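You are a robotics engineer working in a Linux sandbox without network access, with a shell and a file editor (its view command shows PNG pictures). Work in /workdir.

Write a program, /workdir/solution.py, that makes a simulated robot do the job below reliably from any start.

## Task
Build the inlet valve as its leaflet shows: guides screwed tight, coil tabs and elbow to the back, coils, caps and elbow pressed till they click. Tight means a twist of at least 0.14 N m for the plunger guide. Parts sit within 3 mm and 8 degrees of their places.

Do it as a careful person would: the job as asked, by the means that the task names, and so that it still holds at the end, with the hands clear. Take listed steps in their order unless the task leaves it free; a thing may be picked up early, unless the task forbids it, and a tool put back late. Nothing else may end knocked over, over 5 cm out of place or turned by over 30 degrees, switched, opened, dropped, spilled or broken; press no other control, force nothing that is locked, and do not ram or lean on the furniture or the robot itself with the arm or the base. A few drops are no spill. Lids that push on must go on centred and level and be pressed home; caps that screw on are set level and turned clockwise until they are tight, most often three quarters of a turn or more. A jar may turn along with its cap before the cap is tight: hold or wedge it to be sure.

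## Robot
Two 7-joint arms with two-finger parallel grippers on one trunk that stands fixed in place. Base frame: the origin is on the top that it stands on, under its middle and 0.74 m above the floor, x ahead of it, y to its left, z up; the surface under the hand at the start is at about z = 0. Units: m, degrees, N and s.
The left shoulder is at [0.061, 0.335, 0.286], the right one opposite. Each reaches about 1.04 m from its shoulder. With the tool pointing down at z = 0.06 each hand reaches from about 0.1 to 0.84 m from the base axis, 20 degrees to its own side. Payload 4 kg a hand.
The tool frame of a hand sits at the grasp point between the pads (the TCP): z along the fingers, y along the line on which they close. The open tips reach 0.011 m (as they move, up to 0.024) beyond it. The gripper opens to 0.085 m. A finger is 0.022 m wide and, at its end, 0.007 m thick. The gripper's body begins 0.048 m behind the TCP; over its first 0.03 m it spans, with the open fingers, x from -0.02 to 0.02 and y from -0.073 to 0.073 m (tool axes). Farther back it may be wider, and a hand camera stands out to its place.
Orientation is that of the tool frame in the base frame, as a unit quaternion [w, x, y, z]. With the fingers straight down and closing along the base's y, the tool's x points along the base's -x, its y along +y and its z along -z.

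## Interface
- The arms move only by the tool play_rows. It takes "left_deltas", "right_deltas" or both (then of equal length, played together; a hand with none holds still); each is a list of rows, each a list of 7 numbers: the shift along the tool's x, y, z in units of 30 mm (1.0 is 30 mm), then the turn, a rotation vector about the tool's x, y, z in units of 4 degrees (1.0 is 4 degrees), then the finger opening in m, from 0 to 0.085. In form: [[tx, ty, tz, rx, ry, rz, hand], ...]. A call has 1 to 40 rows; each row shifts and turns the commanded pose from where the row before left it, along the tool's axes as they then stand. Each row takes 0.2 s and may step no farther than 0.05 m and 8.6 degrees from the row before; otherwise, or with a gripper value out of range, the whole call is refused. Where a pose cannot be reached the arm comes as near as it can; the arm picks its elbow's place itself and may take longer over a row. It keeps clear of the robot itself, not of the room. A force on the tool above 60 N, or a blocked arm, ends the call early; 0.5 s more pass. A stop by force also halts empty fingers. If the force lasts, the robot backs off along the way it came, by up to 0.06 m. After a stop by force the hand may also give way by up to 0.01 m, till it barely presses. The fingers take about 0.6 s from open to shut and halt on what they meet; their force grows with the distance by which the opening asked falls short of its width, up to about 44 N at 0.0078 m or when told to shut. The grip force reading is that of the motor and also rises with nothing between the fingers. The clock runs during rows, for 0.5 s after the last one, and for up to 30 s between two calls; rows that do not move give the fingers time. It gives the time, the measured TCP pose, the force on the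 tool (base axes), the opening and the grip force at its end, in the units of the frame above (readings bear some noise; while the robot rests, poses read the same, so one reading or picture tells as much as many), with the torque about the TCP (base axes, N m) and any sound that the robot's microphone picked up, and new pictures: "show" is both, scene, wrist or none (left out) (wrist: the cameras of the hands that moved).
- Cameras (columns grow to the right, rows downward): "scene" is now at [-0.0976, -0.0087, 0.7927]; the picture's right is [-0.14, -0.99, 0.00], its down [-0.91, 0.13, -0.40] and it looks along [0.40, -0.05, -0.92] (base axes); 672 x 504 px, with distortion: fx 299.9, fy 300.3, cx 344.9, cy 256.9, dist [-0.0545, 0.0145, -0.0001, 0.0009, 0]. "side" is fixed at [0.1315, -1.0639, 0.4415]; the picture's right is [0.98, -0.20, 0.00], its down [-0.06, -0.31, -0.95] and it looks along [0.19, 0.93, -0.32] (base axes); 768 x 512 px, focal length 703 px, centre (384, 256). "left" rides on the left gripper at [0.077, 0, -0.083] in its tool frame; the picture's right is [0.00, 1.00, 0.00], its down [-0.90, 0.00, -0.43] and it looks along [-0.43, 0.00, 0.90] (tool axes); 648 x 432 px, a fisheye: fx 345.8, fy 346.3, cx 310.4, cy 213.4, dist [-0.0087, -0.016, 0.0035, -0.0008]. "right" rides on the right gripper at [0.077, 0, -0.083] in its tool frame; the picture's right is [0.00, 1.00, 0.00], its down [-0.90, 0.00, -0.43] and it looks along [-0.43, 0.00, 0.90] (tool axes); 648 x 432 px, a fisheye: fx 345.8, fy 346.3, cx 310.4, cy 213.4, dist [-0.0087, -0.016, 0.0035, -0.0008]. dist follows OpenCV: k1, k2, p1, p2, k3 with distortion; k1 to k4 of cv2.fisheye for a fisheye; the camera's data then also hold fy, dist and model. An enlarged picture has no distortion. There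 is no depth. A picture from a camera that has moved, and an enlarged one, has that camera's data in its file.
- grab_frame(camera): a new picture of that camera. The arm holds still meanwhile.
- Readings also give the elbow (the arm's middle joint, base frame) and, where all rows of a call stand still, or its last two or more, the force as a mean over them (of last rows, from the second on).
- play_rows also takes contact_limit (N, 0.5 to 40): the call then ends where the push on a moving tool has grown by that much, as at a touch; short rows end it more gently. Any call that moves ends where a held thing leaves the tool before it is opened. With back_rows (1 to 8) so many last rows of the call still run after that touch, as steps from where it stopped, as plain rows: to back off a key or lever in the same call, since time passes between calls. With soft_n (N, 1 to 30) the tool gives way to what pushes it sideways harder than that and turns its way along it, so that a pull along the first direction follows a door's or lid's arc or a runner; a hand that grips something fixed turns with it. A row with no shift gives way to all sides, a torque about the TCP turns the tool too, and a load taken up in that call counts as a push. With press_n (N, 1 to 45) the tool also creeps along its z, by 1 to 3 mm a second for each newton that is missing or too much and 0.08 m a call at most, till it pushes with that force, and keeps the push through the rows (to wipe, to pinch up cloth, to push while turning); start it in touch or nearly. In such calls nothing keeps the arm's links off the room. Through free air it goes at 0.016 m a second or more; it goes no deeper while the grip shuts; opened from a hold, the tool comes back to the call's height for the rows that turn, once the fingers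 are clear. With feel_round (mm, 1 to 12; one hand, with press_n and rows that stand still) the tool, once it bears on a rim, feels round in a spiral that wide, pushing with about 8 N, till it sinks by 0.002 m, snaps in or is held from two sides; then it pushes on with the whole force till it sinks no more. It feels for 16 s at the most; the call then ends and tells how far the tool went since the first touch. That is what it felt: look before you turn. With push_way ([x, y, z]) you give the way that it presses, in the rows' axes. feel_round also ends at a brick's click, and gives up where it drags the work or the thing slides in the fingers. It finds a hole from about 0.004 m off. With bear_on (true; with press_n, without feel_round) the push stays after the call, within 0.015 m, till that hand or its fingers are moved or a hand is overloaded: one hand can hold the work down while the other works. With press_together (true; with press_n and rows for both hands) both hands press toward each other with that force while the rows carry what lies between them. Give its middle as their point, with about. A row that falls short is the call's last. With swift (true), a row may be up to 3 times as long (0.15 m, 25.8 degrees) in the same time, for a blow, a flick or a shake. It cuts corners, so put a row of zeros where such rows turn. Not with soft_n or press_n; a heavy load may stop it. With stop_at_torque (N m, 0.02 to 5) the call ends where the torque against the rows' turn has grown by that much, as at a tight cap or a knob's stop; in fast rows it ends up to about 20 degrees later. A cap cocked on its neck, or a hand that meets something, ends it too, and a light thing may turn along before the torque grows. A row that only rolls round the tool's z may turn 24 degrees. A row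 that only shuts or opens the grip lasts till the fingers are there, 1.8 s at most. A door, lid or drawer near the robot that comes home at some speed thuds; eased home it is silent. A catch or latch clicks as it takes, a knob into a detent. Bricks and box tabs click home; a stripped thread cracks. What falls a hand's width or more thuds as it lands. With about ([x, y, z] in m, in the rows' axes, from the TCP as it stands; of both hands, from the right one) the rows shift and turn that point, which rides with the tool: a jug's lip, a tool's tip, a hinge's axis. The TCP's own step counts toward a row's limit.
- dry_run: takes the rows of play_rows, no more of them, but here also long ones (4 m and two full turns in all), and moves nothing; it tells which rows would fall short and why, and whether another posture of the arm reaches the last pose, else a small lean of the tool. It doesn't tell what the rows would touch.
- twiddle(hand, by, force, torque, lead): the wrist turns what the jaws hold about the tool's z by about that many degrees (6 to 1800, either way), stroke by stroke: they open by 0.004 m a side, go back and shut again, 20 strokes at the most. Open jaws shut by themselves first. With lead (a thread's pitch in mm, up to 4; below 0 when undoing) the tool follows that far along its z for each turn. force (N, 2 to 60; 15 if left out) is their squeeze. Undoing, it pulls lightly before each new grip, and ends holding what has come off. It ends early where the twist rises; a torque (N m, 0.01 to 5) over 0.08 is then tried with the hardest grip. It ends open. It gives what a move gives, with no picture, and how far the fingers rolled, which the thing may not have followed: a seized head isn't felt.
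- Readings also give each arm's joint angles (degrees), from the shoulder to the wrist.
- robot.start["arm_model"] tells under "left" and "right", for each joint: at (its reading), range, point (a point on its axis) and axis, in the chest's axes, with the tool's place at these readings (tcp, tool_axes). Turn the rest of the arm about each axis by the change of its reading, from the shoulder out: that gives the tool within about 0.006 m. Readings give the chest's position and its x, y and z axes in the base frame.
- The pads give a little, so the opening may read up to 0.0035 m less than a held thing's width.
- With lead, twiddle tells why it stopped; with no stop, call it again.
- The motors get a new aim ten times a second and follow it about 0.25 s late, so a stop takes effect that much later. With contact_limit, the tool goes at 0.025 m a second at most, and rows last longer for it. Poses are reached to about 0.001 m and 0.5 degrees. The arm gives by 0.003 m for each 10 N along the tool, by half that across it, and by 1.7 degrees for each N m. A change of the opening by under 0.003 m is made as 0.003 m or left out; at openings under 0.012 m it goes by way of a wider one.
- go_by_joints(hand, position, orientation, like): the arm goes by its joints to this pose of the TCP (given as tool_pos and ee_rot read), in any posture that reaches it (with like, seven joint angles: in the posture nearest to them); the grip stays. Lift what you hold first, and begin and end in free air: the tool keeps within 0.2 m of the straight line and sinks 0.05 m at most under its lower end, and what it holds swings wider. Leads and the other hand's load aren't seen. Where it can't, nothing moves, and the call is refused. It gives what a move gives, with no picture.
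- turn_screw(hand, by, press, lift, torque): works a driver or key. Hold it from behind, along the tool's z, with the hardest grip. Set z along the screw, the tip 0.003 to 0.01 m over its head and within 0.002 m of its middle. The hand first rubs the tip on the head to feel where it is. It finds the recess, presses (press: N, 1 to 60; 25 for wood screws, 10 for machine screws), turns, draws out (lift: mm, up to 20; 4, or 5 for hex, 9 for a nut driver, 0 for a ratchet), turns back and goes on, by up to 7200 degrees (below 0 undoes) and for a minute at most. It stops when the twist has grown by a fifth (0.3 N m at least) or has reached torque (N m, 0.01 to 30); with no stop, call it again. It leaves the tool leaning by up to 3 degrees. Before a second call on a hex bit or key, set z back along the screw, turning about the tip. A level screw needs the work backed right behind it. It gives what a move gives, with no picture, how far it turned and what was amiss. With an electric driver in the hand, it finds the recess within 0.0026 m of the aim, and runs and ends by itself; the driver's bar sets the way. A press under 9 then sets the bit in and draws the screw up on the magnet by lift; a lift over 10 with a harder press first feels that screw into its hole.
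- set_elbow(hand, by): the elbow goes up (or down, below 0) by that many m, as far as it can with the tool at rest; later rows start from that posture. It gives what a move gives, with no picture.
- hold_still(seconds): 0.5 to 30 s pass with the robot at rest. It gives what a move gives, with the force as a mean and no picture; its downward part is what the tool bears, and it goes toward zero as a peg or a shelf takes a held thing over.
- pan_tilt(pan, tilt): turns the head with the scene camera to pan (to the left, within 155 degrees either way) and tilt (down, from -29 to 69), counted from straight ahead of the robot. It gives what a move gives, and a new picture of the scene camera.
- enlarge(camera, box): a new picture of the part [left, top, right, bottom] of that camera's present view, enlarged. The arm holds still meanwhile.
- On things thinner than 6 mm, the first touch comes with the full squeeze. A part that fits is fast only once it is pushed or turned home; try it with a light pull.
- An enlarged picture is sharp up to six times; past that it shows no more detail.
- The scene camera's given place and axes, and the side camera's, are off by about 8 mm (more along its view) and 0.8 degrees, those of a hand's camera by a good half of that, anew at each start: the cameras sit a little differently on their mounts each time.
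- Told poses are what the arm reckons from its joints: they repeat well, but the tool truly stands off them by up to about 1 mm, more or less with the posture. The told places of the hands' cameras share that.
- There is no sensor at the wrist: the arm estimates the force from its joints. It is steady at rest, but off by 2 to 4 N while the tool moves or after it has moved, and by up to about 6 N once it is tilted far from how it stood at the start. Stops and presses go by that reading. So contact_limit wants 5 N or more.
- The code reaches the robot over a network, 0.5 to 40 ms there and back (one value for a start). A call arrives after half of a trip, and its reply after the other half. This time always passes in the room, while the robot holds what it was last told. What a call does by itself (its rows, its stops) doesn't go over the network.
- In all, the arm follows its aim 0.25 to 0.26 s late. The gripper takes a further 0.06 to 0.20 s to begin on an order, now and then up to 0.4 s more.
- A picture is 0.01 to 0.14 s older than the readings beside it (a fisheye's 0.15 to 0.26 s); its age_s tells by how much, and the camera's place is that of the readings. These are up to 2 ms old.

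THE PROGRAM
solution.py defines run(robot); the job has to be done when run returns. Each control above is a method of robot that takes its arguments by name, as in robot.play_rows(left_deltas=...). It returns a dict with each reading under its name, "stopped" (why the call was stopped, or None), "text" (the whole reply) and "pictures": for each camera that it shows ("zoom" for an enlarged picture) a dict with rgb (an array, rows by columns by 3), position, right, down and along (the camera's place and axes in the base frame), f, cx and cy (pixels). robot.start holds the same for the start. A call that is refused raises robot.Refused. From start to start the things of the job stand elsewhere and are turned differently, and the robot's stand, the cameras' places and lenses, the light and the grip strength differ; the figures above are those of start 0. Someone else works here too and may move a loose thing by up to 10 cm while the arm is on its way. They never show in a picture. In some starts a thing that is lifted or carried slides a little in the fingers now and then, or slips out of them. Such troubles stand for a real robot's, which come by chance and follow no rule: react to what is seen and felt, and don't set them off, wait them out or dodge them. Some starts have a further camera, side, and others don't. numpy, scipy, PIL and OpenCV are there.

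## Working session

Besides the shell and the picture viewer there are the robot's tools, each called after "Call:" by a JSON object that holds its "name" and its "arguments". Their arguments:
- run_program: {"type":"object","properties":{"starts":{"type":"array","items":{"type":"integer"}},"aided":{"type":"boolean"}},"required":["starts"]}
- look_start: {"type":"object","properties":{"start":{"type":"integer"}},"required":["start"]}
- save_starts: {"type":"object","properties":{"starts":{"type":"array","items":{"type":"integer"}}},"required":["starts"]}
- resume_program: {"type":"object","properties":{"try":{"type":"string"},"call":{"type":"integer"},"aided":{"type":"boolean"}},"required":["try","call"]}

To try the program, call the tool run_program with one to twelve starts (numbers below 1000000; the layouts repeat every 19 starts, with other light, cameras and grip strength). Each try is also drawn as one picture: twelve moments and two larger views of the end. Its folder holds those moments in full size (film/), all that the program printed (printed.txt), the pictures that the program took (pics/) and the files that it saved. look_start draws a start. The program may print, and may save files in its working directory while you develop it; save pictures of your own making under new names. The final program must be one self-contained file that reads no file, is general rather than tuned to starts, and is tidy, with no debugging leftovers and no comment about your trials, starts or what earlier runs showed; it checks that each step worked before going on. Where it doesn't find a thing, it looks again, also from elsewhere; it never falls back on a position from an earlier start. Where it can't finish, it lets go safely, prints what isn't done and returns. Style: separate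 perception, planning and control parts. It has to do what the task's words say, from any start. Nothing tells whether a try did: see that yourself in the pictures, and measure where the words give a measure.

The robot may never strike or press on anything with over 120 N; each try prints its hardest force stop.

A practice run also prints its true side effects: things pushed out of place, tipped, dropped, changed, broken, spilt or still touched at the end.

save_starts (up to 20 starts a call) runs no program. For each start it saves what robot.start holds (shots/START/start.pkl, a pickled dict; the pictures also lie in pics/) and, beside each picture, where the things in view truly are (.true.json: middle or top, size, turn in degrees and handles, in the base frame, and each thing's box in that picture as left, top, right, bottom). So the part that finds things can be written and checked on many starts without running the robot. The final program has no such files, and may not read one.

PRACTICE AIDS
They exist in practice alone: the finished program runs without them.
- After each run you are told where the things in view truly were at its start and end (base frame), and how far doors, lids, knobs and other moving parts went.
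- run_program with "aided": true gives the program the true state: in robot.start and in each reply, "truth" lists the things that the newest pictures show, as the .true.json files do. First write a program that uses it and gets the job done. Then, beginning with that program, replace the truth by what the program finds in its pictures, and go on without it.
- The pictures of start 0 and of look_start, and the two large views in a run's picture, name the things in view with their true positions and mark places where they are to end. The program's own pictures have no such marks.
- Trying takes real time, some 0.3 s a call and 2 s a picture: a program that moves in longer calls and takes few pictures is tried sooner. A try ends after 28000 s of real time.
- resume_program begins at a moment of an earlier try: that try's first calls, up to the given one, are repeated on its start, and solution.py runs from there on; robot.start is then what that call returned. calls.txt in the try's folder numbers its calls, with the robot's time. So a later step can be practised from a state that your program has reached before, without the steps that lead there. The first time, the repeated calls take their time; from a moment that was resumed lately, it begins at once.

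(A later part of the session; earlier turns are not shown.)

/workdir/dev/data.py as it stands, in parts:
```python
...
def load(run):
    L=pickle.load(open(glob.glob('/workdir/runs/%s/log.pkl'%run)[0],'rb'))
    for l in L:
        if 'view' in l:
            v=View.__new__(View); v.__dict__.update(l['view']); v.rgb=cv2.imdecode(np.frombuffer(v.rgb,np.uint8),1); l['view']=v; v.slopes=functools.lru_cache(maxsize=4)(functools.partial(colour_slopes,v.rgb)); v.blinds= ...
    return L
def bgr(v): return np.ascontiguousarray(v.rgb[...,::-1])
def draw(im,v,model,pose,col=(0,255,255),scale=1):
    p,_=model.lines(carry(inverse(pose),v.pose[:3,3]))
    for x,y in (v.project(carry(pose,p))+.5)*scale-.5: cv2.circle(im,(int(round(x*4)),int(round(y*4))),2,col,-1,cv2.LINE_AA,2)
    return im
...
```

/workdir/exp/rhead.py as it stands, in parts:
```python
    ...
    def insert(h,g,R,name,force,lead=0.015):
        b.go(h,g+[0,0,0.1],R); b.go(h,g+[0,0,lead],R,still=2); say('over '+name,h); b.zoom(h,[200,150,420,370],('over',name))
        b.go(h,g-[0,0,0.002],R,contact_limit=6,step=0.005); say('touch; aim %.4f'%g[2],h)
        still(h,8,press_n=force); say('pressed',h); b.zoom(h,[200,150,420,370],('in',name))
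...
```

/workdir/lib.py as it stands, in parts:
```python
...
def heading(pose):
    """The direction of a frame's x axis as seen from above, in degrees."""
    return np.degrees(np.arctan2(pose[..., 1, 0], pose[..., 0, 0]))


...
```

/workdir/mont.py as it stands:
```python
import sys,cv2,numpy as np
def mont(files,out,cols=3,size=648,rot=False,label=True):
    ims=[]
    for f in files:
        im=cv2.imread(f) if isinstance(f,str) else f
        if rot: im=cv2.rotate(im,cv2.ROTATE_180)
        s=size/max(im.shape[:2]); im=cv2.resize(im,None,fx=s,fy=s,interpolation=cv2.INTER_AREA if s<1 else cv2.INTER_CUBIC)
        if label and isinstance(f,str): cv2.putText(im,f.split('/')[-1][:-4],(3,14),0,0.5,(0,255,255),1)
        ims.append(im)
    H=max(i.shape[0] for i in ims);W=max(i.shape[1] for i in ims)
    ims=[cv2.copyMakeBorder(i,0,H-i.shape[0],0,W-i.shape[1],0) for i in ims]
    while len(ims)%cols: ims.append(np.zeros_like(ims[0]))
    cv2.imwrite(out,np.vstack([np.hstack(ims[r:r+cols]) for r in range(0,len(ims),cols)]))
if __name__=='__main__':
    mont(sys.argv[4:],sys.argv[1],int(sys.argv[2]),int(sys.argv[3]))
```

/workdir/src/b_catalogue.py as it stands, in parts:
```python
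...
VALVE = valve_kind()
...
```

Call:
{"name": "run_program", "arguments": {"starts": [39,40,41,42,43,44,45,46,47,48,49,53], "aided": true}}

```text
start 39: the program ran to its end; ended at 312 s after 145 calls; force stops 0; side effects: none; picture: runs/023_start39/film.png
truly, at the start (base frame, m): valve diaphragm middle [0.259, 0.273, 0.019], turned -165.0 degrees; steel plunger middle [0.166, -0.135, 0.004], turned -90.0 degrees; filter screen middle [0.31, 0.276, 0.021], turned 25.0 degrees; valve diaphragm middle [0.333, -0.13, 0.019], turned 8.0 degrees; steel plunger middle [0.312, 0.22, 0.026], turned -29.0 degrees; filter screen middle [0.401, -0.225, 0.021], turned 7.0 degrees; plunger guide middle [0.26, 0.123, 0.025], turned -3.0 degrees; red coil middle [0.15, -0.317, 0.016], turned 99.0 degrees; red dust cap middle [0.164, 0.111, 0.017], turned 57.0 degrees; plunger guide middle [0.282, -0.172, 0.025], turned -88.0 degrees; blue coil middle [0.426, -0.041, 0.027], turned -30.0 degrees; blue dust cap middle [0.299, -0.361, 0.028], turned -22.0 degrees; outlet elbow middle [0.451, 0.134, 0.02], turned 69.0 degrees; valve leaflet middle [0.617, -0.287, 0.133], turned -90.0 degrees; valve job board middle [0.341, -0.03, 0.017], turned -90.0 degrees; valve body middle [0.271, -0.03, 0.034], turned -90.0 degrees
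truly, at the end (base frame, m): valve diaphragm middle [0.259, 0.273, 0.019], turned -165.0 degrees; steel plunger middle [0.166, -0.135, 0.004], turned -90.0 degrees; filter screen middle [0.31, 0.276, 0.021], turned 25.0 degrees; valve diaphragm middle [0.333, -0.13, 0.019], turned 8.0 degrees; steel plunger middle [0.312, 0.22, 0.026], turned -29.0 degrees; filter screen middle [0.401, -0.225, 0.021], turned 7.0 degrees; plunger guide middle [0.26, 0.123, 0.025], turned -3.0 degrees; red coil middle [0.15, -0.317, 0.016], turned 99.0 degrees; red dust cap middle [0.164, 0.111, 0.017], turned 57.0 degrees; plunger guide middle [0.282, -0.172, 0.025], turned -88.0 degrees; blue coil middle [0.426, -0.041, 0.027], turned -30.0 degrees; blue dust cap middle [0.299, -0.361, 0.028], turned -22.0 degrees; outlet elbow middle [0.451, 0.134, 0.02], turned 69.0 degrees
Setback: the left camera could not be calibrated.
Setback: the left camera could not be calibrated.
Setback: the left camera could not be calibrated.
Setback: the left camera could not be calibrated.
Setback: the left camera could not be calibrated.
Setback: the left camera could not be calibrated.
Setback: the left camera could not be calibrated.
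Setback: the left camera could not be calibrated.
Giving up: too many setbacks.
Not done: elbow (outlet), diaphragm (red seat), diaphragm (blue seat), plunger (red seat), plunger (blue seat), guide (red seat), guide (blue seat), red coil (red seat), blue coil (blue seat), screen (red inlet), screen (blue inlet), red cap (red inlet), blue cap (blue inlet)

start 40: the program did not end by itself; ended at 104 s after 71 calls; force stops 0; side effects: none; picture: runs/023_start40/film.png
truly, at the start (base frame, m): valve diaphragm middle [0.137, 0.24, 0.008], turned -95.0 degrees; steel plunger middle [0.149, 0.035, 0.015], turned 160.0 degrees; filter screen middle [0.433, 0.241, 0.021], turned -36.0 degrees; valve diaphragm middle [0.367, -0.092, 0.019], turned -50.0 degrees; steel plunger middle [0.29, 0.403, 0.026], turned -8.0 degrees; filter screen middle [0.335, -0.262, 0.021], turned 90.0 degrees; plunger guide middle [0.161, 0.151, 0.014], turned 113.0 degrees; red coil middle [0.276, -0.059, 0.027], turned -166.0 degrees; red dust cap middle [0.237, 0.211, 0.028], turned -80.0 degrees; plunger guide middle [0.107, -0.136, 0.014], turned 22.0 degrees; blue coil middle [0.432, 0.058, 0.027], turned 117.0 degrees; blue dust cap middle [0.286, -0.178, 0.028], turned -42.0 degrees; outlet elbow middle [0.398, 0.141, 0.02], turned -120.0 degrees; valve leaflet middle [0.62, -0.196, 0.133], turned -90.0 degrees; valve job board middle [0.341, 0.07, 0.017], turned -90.0 degrees; valve body middle [0.271, 0.07, 0.034], turned -90.0 degrees
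truly, at the end (base frame, m): valve diaphragm middle [0.137, 0.24, 0.008], turned -95.0 degrees; steel plunger middle [0.149, 0.035, 0.015], turned 160.0 degrees; filter screen middle [0.433, 0.241, 0.021], turned -36.0 degrees; valve diaphragm middle [0.367, -0.092, 0.019], turned -50.0 degrees; steel plunger middle [0.29, 0.403, 0.026], turned -8.0 degrees; filter screen middle [0.335, -0.262, 0.021], turned 90.0 degrees; plunger guide middle [0.161, 0.151, 0.014], turned 113.0 degrees; red coil middle [0.276, -0.059, 0.027], turned -166.0 degrees; red dust cap middle [0.237, 0.211, 0.028], turned -80.0 degrees; plunger guide middle [0.107, -0.136, 0.014], turned 22.0 degrees; blue coil middle [0.432, 0.058, 0.027], turned 117.0 degrees; blue dust cap middle [0.286, -0.178, 0.028], turned -42.0 degrees; outlet elbow middle [0.398, 0.141, 0.02], turned -120.0 degrees; valve body middle [0.271, 0.07, 0.034], turned -90.0 degrees; valve job board middle [0.341, 0.07, 0.017], turned -90.0 degrees

start 41: the program ran to its end; ended at 892 s after 483 calls; force stops 0; side effects: none; picture: runs/023_start41/film.png
truly, at the start (base frame, m): valve diaphragm middle [0.165, -0.065, 0.008], turned -124.0 degrees; steel plunger middle [0.264, -0.269, 0.026], turned -109.0 degrees; filter screen middle [0.387, 0.05, 0.021], turned -52.0 degrees; valve diaphragm middle [0.346, -0.249, 0.019], turned 145.0 degrees; steel plunger middle [0.394, 0.108, 0.026], turned 83.0 degrees; filter screen middle [0.403, -0.058, 0.021], turned -140.0 degrees; plunger guide middle [0.154, 0.23, 0.014], turned 50.0 degrees; red coil middle [0.282, -0.116, 0.027], turned 171.0 degrees; red dust cap middle [0.13, 0.117, 0.017], turned -56.0 degrees; plunger guide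 middle [0.115, -0.16, 0.014], turned -139.0 degrees; blue coil middle [0.293, 0.33, 0.027], turned -164.0 degrees; blue dust cap middle [0.352, -0.115, 0.028], turned -96.0 degrees; outlet elbow middle [0.367, 0.279, 0.02], turned -60.0 degrees; valve leaflet middle [0.611, -0.25, 0.133], turned -90.0 degrees; valve job board middle [0.341, 0.02, 0.017], turned -90.0 degrees; valve body middle [0.271, 0.02, 0.034], turned -90.0 degrees
truly, at the end (base frame, m): valve diaphragm middle [0.287, -0.014, 0.059], turned -122.0 degrees; steel plunger middle [0.286, 0.054, 0.073], turned -109.0 degrees; filter screen middle [0.387, 0.05, 0.021], turned -52.0 degrees; valve diaphragm middle [0.286, 0.054, 0.059], turned 145.0 degrees; steel plunger middle [0.287, -0.015, 0.073], turned 83.0 degrees; filter screen middle [0.403, -0.058, 0.021], turned -140.0 degrees; plunger guide middle [0.425, 0.165, 0.025], turned -47.0 degrees; red coil middle [0.282, -0.116, 0.027], turned 171.0 degrees; red dust cap middle [0.13, 0.117, 0.017], turned -56.0 degrees; plunger guide middle [0.287, 0.054, 0.078], turned -52.0 degrees; blue coil middle [0.293, 0.33, 0.027], turned -164.0 degrees; blue dust cap middle [0.352, -0.115, 0.028], turned -96.0 degrees; outlet elbow middle [0.331, 0.021, 0.052], turned -88.0 degrees
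Setback: the left arm was stopped on its way: stopped in row 22 (left hand): the arm was blocked (upper arm on something outside); the commanded pose is now the measured one.
Not done: guide (blue seat), red coil (red seat), blue coil (blue seat), screen (red inlet), screen (blue inlet), red cap (red inlet), blue cap (blue inlet)
EXC

start 42: the simulator could not run this start; take another

start 43: the simulator could not run this start; take another

start 44: the simulator could not run this start; take another

start 45: the simulator could not run this start; take another

start 46: the simulator could not run this start; take another

start 47: the simulator could not run this start; take another

start 48: the simulator could not run this start; take another

start 49: the program ran to its end; ended at 268 s after 144 calls; force stops 0; side effects: none; picture: runs/023_start49/film.png
truly, at the start (base frame, m): valve diaphragm middle [0.144, 0.312, 0.008], turned 26.0 degrees; steel plunger middle [0.265, 0.231, 0.026], turned -42.0 degrees; filter screen middle [0.401, 0.195, 0.021], turned 5.0 degrees; valve diaphragm middle [0.365, -0.115, 0.019], turned -77.0 degrees; steel plunger middle [0.349, 0.353, 0.026], turned -100.0 degrees; filter screen middle [0.3, -0.085, 0.021], turned -173.0 degrees; plunger guide middle [0.125, 0.07, 0.014], turned 158.0 degrees; red coil middle [0.275, -0.17, 0.027], turned 93.0 degrees; red dust cap middle [0.154, 0.383, 0.016], turned 91.0 degrees; plunger guide middle [0.141, -0.021, 0.014], turned -67.0 degrees; blue coil middle [0.438, 0.11, 0.027], turned -50.0 degrees; blue dust cap middle [0.351, -0.232, 0.028], turned 167.0 degrees; outlet elbow middle [0.412, 0.046, 0.02], turned -161.0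 degrees; valve leaflet middle [0.621, -0.179, 0.133], turned -90.0 degrees; valve job board middle [0.341, 0.07, 0.017], turned -90.0 degrees; valve body middle [0.271, 0.07, 0.034], turned -90.0 degrees
truly, at the end (base frame, m): valve diaphragm middle [0.144, 0.312, 0.008], turned 26.0 degrees; steel plunger middle [0.265, 0.231, 0.026], turned -42.0 degrees; filter screen middle [0.401, 0.195, 0.021], turned 5.0 degrees; valve diaphragm middle [0.365, -0.115, 0.019], turned -77.0 degrees; steel plunger middle [0.349, 0.353, 0.026], turned -100.0 degrees; filter screen middle [0.3, -0.085, 0.021], turned -173.0 degrees; plunger guide middle [0.125, 0.07, 0.014], turned 158.0 degrees; red coil middle [0.275, -0.17, 0.027], turned 93.0 degrees; red dust cap middle [0.154, 0.383, 0.016], turned 91.0 degrees; plunger guide middle [0.141, -0.021, 0.014], turned -67.0 degrees; blue coil middle [0.438, 0.11, 0.027], turned -50.0 degrees; blue dust cap middle [0.351, -0.232, 0.028], turned 167.0 degrees; outlet elbow middle [0.412, 0.046, 0.02], turned -161.0 degrees
Setback: the left camera could not be calibrated.
Setback: the left camera could not be calibrated.
Setback: the left camera could not be calibrated.
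Setback: the left camera could not be calibrated.
Setback: the left camera could not be calibrated.
Setback: the left camera could not be calibrated.
Setback: the left camera could not be calibrated.
Setback: the left camera could not be calibrated.
Giving up: too many setbacks.
Not done: elbow (outlet), diaphragm (red seat), diaphragm (blue seat), plunger (red seat), plunger (blue seat), guide (red seat), guide (blue seat), red coil (red seat), blue coil (blue seat), screen (red inlet), screen (blue inlet), red cap (red inlet), blue cap (blue inlet)

start 53: the program did not end by itself; ended at 103 s after 68 calls; force stops 0; side effects: none; picture: runs/023_start53/film.png
truly, at the start (base frame, m): valve diaphragm middle [0.202, 0.117, 0.019], turned 168.0 degrees; steel plunger middle [0.261, -0.342, 0.026], turned -158.0 degrees; filter screen middle [0.465, 0.048, 0.021], turned 48.0 degrees; valve diaphragm middle [0.287, -0.384, 0.019], turned -44.0 degrees; steel plunger middle [0.416, -0.119, 0.026], turned 121.0 degrees; filter screen middle [0.331, -0.198, 0.021], turned 2.0 degrees; plunger guide middle [0.128, 0.153, 0.014], turned 159.0 degrees; red coil middle [0.142, -0.309, 0.013], turned 107.0 degrees; red dust cap middle [0.212, 0.24, 0.028], turned -92.0 degrees; plunger guide middle [0.175, -0.417, 0.018], turned -20.0 degrees; blue coil middle [0.408, -0.05, 0.027], turned -59.0 degrees; blue dust cap middle [0.424, -0.158, 0.028], turned 176.0 degrees; outlet elbow middle [0.386, 0.135, 0.02], turned -38.0 degrees; valve leaflet middle [0.611, -0.35, 0.133], turned -90.0 degrees; valve job board middle [0.341, -0.08, 0.017], turned -90.0 degrees; valve body middle [0.271, -0.08, 0.034], turned -90.0 degrees
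truly, at the end (base frame, m): valve diaphragm middle [0.202, 0.117, 0.019], turned 168.0 degrees; steel plunger middle [0.261, -0.342, 0.026], turned -158.0 degrees; filter screen middle [0.465, 0.048, 0.021], turned 48.0 degrees; valve diaphragm middle [0.287, -0.384, 0.019], turned -44.0 degrees; steel plunger middle [0.416, -0.119, 0.026], turned 121.0 degrees; filter screen middle [0.331, -0.198, 0.021], turned 2.0 degrees; plunger guide middle [0.128, 0.153, 0.014], turned 159.0 degrees; red coil middle [0.142, -0.309, 0.013], turned 107.0 degrees; red dust cap middle [0.212, 0.24, 0.028], turned -92.0 degrees; plunger guide middle [0.175, -0.417, 0.018], turned -20.0 degrees; blue coil middle [0.408, -0.05, 0.027], turned -59.0 degrees; blue dust cap middle [0.424, -0.158, 0.028], turned 176.0 degrees; outlet elbow middle [0.386, 0.135, 0.02], turned -38.0 degrees; valve job board middle [0.341, -0.08, 0.017], turned -90.0 degrees; valve body middle [0.271, -0.08, 0.034], turned -90.0 degrees; valve leaflet middle [0.611, -0.35, 0.133], turned -90.0 degrees
```

```bash
cd /workdir; ls runs | grep 023; for s in 40 53; do ls -la runs/023_start$s | head -12; tail -n 3 runs/023_start$s/log.txt; tail -n 3 runs/023_start$s/calls.txt | cut -c1-200; cat runs/023_start$s/printed.txt; done; grep calibrate runs/023*/log.txt | grep -v SETB | cut -c1-170; tail -n 22 runs/023_start41/log.txt | cut -c1-200; free -m; dmesg 2>/dev/null | tail -5
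```

```text
023_start39
023_start40
023_start41
023_start42
023_start43
023_start44
023_start45
023_start46
023_start47
023_start48
023_start49
023_start53
total 1568
drwxr-xr-x  4 agent agent    4096 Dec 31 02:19 .
drwxr-xr-x 47 agent agent    4096 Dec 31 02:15 ..
-rw-r--r--  1 agent agent    1350 Jan  1  1970 calls.txt
drwxr-xr-x  2 agent agent    4096 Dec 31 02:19 film
-rw-r--r--  1 agent agent 1455363 Jan  1  1970 film.png
-rw-r--r--  1 agent agent     512 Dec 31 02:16 log.txt
drwxr-xr-x  2 agent agent    4096 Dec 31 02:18 pics
-rw-r--r--  1 agent agent       0 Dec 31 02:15 printed.txt
-rw-r--r--  1 agent agent  122737 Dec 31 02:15 solution.py
   6.3    0   dry every row is in reach J [ -15.1   -0.2    9.7   75.2    0.2  100.1 -100.2]
  29.9    2 calibrate [-2.6 -1.8  4.4 -0.1  0.4  0. ] valve@[271.3  70.1  34. ] tilt 0 hd 0 sup 0.45 sh 0.00
  72.0    3 calibrate [ 3.4  1.3  1.4 -0.  -0.6  0.1] valve@[271.1  71.2  34. ] tilt 0 hd 0 sup 0.56 sh 0.00
69 103.0 s play_rows
70 103.9 s play_rows
71 103.9 s enlarge
total 1540
drwxr-xr-x  4 agent agent    4096 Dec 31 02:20 .
drwxr-xr-x 47 agent agent    4096 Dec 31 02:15 ..
-rw-r--r--  1 agent agent    1286 Jan  1  1970 calls.txt
drwxr-xr-x  2 agent agent    4096 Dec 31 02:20 film
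-rw-r--r--  1 agent agent 1421505 Jan  1  1970 film.png
-rw-r--r--  1 agent agent     511 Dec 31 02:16 log.txt
drwxr-xr-x  2 agent agent    4096 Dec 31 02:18 pics
-rw-r--r--  1 agent agent       0 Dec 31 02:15 printed.txt
-rw-r--r--  1 agent agent  122737 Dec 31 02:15 solution.py
   7.5    0   dry every row is in reach J [-18.8  -0.2   6.3  75.2   0.1 100.  100.2]
  29.7    2 calibrate [  0.8  -0.9 -15.2   0.2   0.5  -0.3] valve@[270.8 -79.   34. ] tilt 0 hd 0 sup 0.57 sh 0.00
  67.8    3 calibrate [-1.  -0.5  1.7 -0.1  0.2  0.1] valve@[269.9 -80.3  34. ] tilt 0 hd 0 sup 0.56 sh 0.00
66 94.0 s dry_run
67 102.5 s play_rows
68 102.6 s enlarge
runs/023_start39/log.txt:  30.7    2 calibrate [ 2.5 -6.2  1.1 -0.5 -0.1  0.5] valve@[262.3 -39.8  34. ] tilt 0 hd -0 sup 0.08 sh 0.00
runs/023_start39/log.txt:  62.8    3 calibrate [ 0.7 -2.5  1.9 -0.5 -0.2 -0.3] valve@[279.4 -28.7  34. ] tilt 0 hd 1 sup 0.06 sh 0.00
runs/023_start39/log.txt:  90.5    5 calibrate [ 0.8 -3.3  1.2 -0.5 -0.3 -0. ] valve@[275.6 -37.9  34. ] tilt 0 hd 0 sup 0.06 sh 0.00
runs/023_start39/log.txt: 120.8   56 calibrate [ 0.2 -5.8  0.4 -0.5 -0.2 -0. ] valve@[270.4 -41.   34. ] tilt 0 hd 0 sup 0.05 sh 0.00
runs/023_start39/log.txt: 212.7   58 calibrate [ 2.7 -6.2  0.9 -0.6 -0.   0.3] valve@[262.2 -40.1  34. ] tilt 0 hd 0 sup 0.09 sh 0.00
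runs/023_start39/log.txt: 246.7   59 calibrate [ 1.1 -2.8  1.9 -0.5 -0.2 -0.2] valve@[279.9 -28.5  34. ] tilt 0 hd 0 sup 0.07 sh 0.00
runs/023_start39/log.txt: 275.7   61 calibrate [ 0.9 -3.7  1.2 -0.6 -0.2 -0.3] valve@[275.5 -38.3  34. ] tilt 0 hd 1 sup 0.06 sh 0.00
runs/023_start39/log.txt: 302.2   62 calibrate [ 0.6 -5.6  0.3 -0.5 -0.3 -0. ] valve@[270.2 -40.7  34. ] tilt 0 hd 0 sup 0.05 sh 0.00
runs/023_start40/log.txt:  29.9    2 calibrate [-2.6 -1.8  4.4 -0.1  0.4  0. ] valve@[271.3  70.1  34. ] tilt 0 hd 0 sup 0.45 sh 0.00
runs/023_start40/log.txt:  72.0    3 calibrate [ 3.4  1.3  1.4 -0.  -0.6  0.1] valve@[271.1  71.2  34. ] tilt 0 hd 0 sup 0.56 sh 0.00
runs/023_start41/log.txt:  26.5    2 calibrate [-3.4 -1.2  4.5  0.1  0.2  0. ] valve@[270.9  19.6  34. ] tilt 0 hd 0 sup 0.58 sh 0.00
runs/023_start41/log.txt:  68.9    3 calibrate [ 2.7  1.3 -3.1  0.3 -0.5  0.7] valve@[271.1  18.6  34. ] tilt 0 hd -0 sup 0.41 sh 0.00
runs/023_start42/log.txt:  30.3    2 calibrate [-2.1 -3.9 -1.6 -0.1  0.4  0.1] valve@[271.7 -80.3  34. ] tilt 0 hd 0 sup 0.56 sh 0.00
runs/023_start42/log.txt:  62.6    3 calibrate [ 2.1  2.9  1.1  0.1 -0.3 -0.5] valve@[271.7 -79.7  34. ] tilt 0 hd 0 sup 0.62 sh 0.00
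runs/023_start43/log.txt:  29.9    2 calibrate [-2.4  2.4 -2.6 -0.2  0.5 -0.2] valve@[271.2 -79.7  34. ] tilt 0 hd 0 sup 0.58 sh 0.00
runs/023_start43/log.txt:  67.3    3 calibrate [ 0.6  0.3  0.4  0.5  0.6 -0.6] valve@[272.4 -79.3  34. ] tilt 0 hd 1 sup 0.42 sh 0.00
runs/023_start44/log.txt:  26.1    2 calibrate [ 3.1  2.3 -7.6 -0.   0.4 -0.3] valve@[270.1  20.   34. ] tilt 0 hd 1 sup 0.28 sh 0.00
runs/023_start44/log.txt:  54.1    3 calibrate [ 4.8  2.7 -8.5  0.  -0.1  0.5] valve@[270.9  20.1  34. ] tilt 0 hd -0 sup 0.61 sh 0.00
runs/023_start44/log.txt:  96.0    4 calibrate [ 2.6  1.8 -7.6 -0.3  0.1  0.3] valve@[272.1  20.   34. ] tilt 0 hd -0 sup 0.51 sh 0.00
runs/023_start45/log.txt:  28.3    2 calibrate [-1.7 -5.3 -2.6 -0.1  0.5 -0.5] valve@[270.4 -79.5  34. ] tilt 0 hd 1 sup 0.39 sh 0.00
runs/023_start45/log.txt:  60.1    3 calibrate [-2.5 -6.3 -2.8 -0.3  0.6 -0.4] valve@[270.3 -79.9  34. ] tilt 0 hd 0 sup 0.58 sh 0.00
runs/023_start45/log.txt:  99.9    4 calibrate [ 2.2 -1.   3.  -0.3 -0.2 -0.2] valve@[270.6 -81.   34. ] tilt 0 hd 0 sup 0.60 sh 0.00
runs/023_start46/log.txt:  32.5    2 calibrate [ 3.2 -3.1  0.8  0.4  0.3 -0.3] valve@[271.1 -30.5  34. ] tilt 0 hd 0 sup 0.33 sh 0.00
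runs/023_start46/log.txt:  63.3    3 calibrate [ 4.4 -4.2  0.3  0.  -0.2  0.5] valve@[271.3 -30.7  34. ] tilt 0 hd -1 sup 0.49 sh 0.00
runs/023_start46/log.txt: 100.9    4 calibrate [-0.9 -0.8  0.4 -0.  -0.  -0. ] valve@[270.9 -29.9  34. ] tilt 0 hd -1 sup 0.55 sh 0.00
runs/023_start47/log.txt:  31.9    2 calibrate [ 2.  -4.6 -1.1 -0.3 -0.5 -0.4] valve@[270.7  19.8  34. ] tilt 0 hd -0 sup 0.62 sh 0.00
runs/023_start47/log.txt:  67.2    3 calibrate [ 2.4  0.8 14.  -0.2  0.1  0.1] valve@[269.9  20.   34. ] tilt 0 hd -0 sup 0.52 sh 0.00
runs/023_start48/log.txt:  26.7    2 calibrate [ 1.2 -0.6 -7.  -0.5 -0.6  0.2] valve@[272.   69.5  34. ] tilt 0 hd -0 sup 0.46 sh 0.00
runs/023_start48/log.txt:  64.0    3 calibrate [ 0.2 -0.8 -2.3 -0.1 -0.6 -0.2] valve@[272.3  70.7  34. ] tilt 0 hd -0 sup 0.52 sh 0.00
runs/023_start49/log.txt:  28.8    2 calibrate [-2.  -1.6  2.8 -0.3  0.6  0.3] valve@[273.2  61.3  34. ] tilt 0 hd -0 sup 0.06 sh 0.00
runs/023_start49/log.txt:  59.9    3 calibrate [-3.3 -3.5  1.5 -0.4  0.2  0.3] valve@[272.2  80.1  34. ] tilt 0 hd -1 sup 0.05 sh 0.00
runs/023_start49/log.txt:  84.1    5 calibrate [-1.1 -2.2  2.3 -0.4  0.3  0.1] valve@[280.6  69.3  34. ] tilt 0 hd -0 sup 0.05 sh 0.00
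runs/023_start49/log.txt: 112.6   55 calibrate [ 1.2 -2.1  2.  -0.3  0.5  0.1] valve@[275.5  60.9  34. ] tilt 0 hd -0 sup 0.05 sh 0.00
runs/023_start49/log.txt: 173.6   56 calibrate [-2.5 -4.   1.4 -0.4  0.3 -0.1] valve@[273.4  80.6  34. ] tilt 0 hd -0 sup 0.04 sh 0.00
runs/023_start49/log.txt: 200.6   58 calibrate [-7.3 -3.5  2.  -0.6  0.4 -0.1] valve@[279.5  77.3  34. ] tilt 0 hd 0 sup 0.05 sh 0.00
runs/023_start49/log.txt: 228.2   59 calibrate [-4.9 -2.1  2.4 -0.5  0.3  0.1] valve@[280.4  68.5  34. ] tilt 0 hd -0 sup 0.03 sh 0.00
runs/023_start49/log.txt: 259.5   61 calibrate [-0.4 -1.2  2.5 -0.3  0.6 -0.1] valve@[274.2  61.2  34. ] tilt 0 hd 0 sup 0.04 sh 0.00
runs/023_start53/log.txt:  29.7    2 calibrate [  0.8  -0.9 -15.2   0.2   0.5  -0.3] valve@[270.8 -79.   34. ] tilt 0 hd 0 sup 0.57 sh 0.00
runs/023_start53/log.txt:  67.8    3 calibrate [-1.  -0.5  1.7 -0.1  0.2  0.1] valve@[269.9 -80.3  34. ] tilt 0 hd 0 sup 0.56 sh 0.00
  File "solution.py", line 2119, in put_down
    tool = self.hover(plan, lambda: plan.goal, 25 * MM, check_spot)
  File "solution.py", line 2100, in hover
    sight(view.behind((arm.load.kind.model, arm.pose @ arm.load.pose)))
    ~~~~~^^^^^^^^^^^^^^^^^^^^^^^^^^^^^^^^^^^^^^^^^^^^^^^^^^^^^^^^^^^^^^
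  File "solution.py", line 2114, in check_spot
    for thing in glimpse(view, self.bench):
                 ~~~~~~~^^^^^^^^^^^^^^^^^^
  File "solution.py", line 2373, in new
    r = old(*a, **k)
  File "solution.py", line 1167, in glimpse
    return [thing for thing in spot(clues_in(view, bench), bench, LOOSE_KINDS)
                                    ~~~~~~~~^^^^^^^^^^^^^
  File "solution.py", line 1146, in clues_in
    clues = Clues(view)
  File "solution.py", line 984, in __init__
    tones = np.log(cv2.resize(view.rgb.astype(np.float32), size, interpolation=cv2.INTER_AREA) + 8) - view.grey
                   ~~~~~~~~~~^^^^^^^^^^^^^^^^^^^^^^^^^^^^^^^^^^^^^^^^^^^^^^^^^^^^^^^^^^^^^^^^^
cv2.error: OpenCV(4.12.0) /io/opencv/modules/core/src/alloc.cpp:73: error: (-4:Insufficient memory) Failed to allocate 17865626700 bytes in function 'OutOfMemoryError'


 891.7   99 END [('diaphragm', [0.287, -0.014, 0.059], 0, -122.0), ('l plunger', [0.286, 0.054, 0.073], 0, -109.0), ('er screen', [0.387, 0.05, 0.021], 0, -52.0), ('diaphragm', [0.286, 0.054, 0.059], 
               total        used        free      shared  buff/cache   available
Mem:            3984         307        3652          13         245        3677
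Swap:              0           0           0
```

```bash
cd /workdir && python3 - <<'E'
import sys; sys.path.insert(0,'dev')
from data import *
ims=[]
for run in ('023_start39','023_start49'):
    L=load(run)
    for i in range(4):
        l=L[i]; im=bgr(l['view'])
        if l['valve'] is not None: draw(im,l['view'],VALVE.model,l['valve'],(255,0,255)); print(i,l['valve'][:3,3],heading(l['valve']))
        ims.append(im)
mont(ims,'pics/a.png',4,475)
E
```

```text
1 [ 0.2638 -0.038   0.011 ] 0.40647283639151394
2 [ 0.2638 -0.038   0.011 ] 0.40647283639151394
3 [ 0.2638 -0.038   0.011 ] 0.40647283639151394
1 [0.2753 0.0606 0.011 ] -0.24757014278919362
2 [0.2753 0.0606 0.011 ] -0.24757014278919362
3 [0.2753 0.0606 0.011 ] -0.24757014278919362
```

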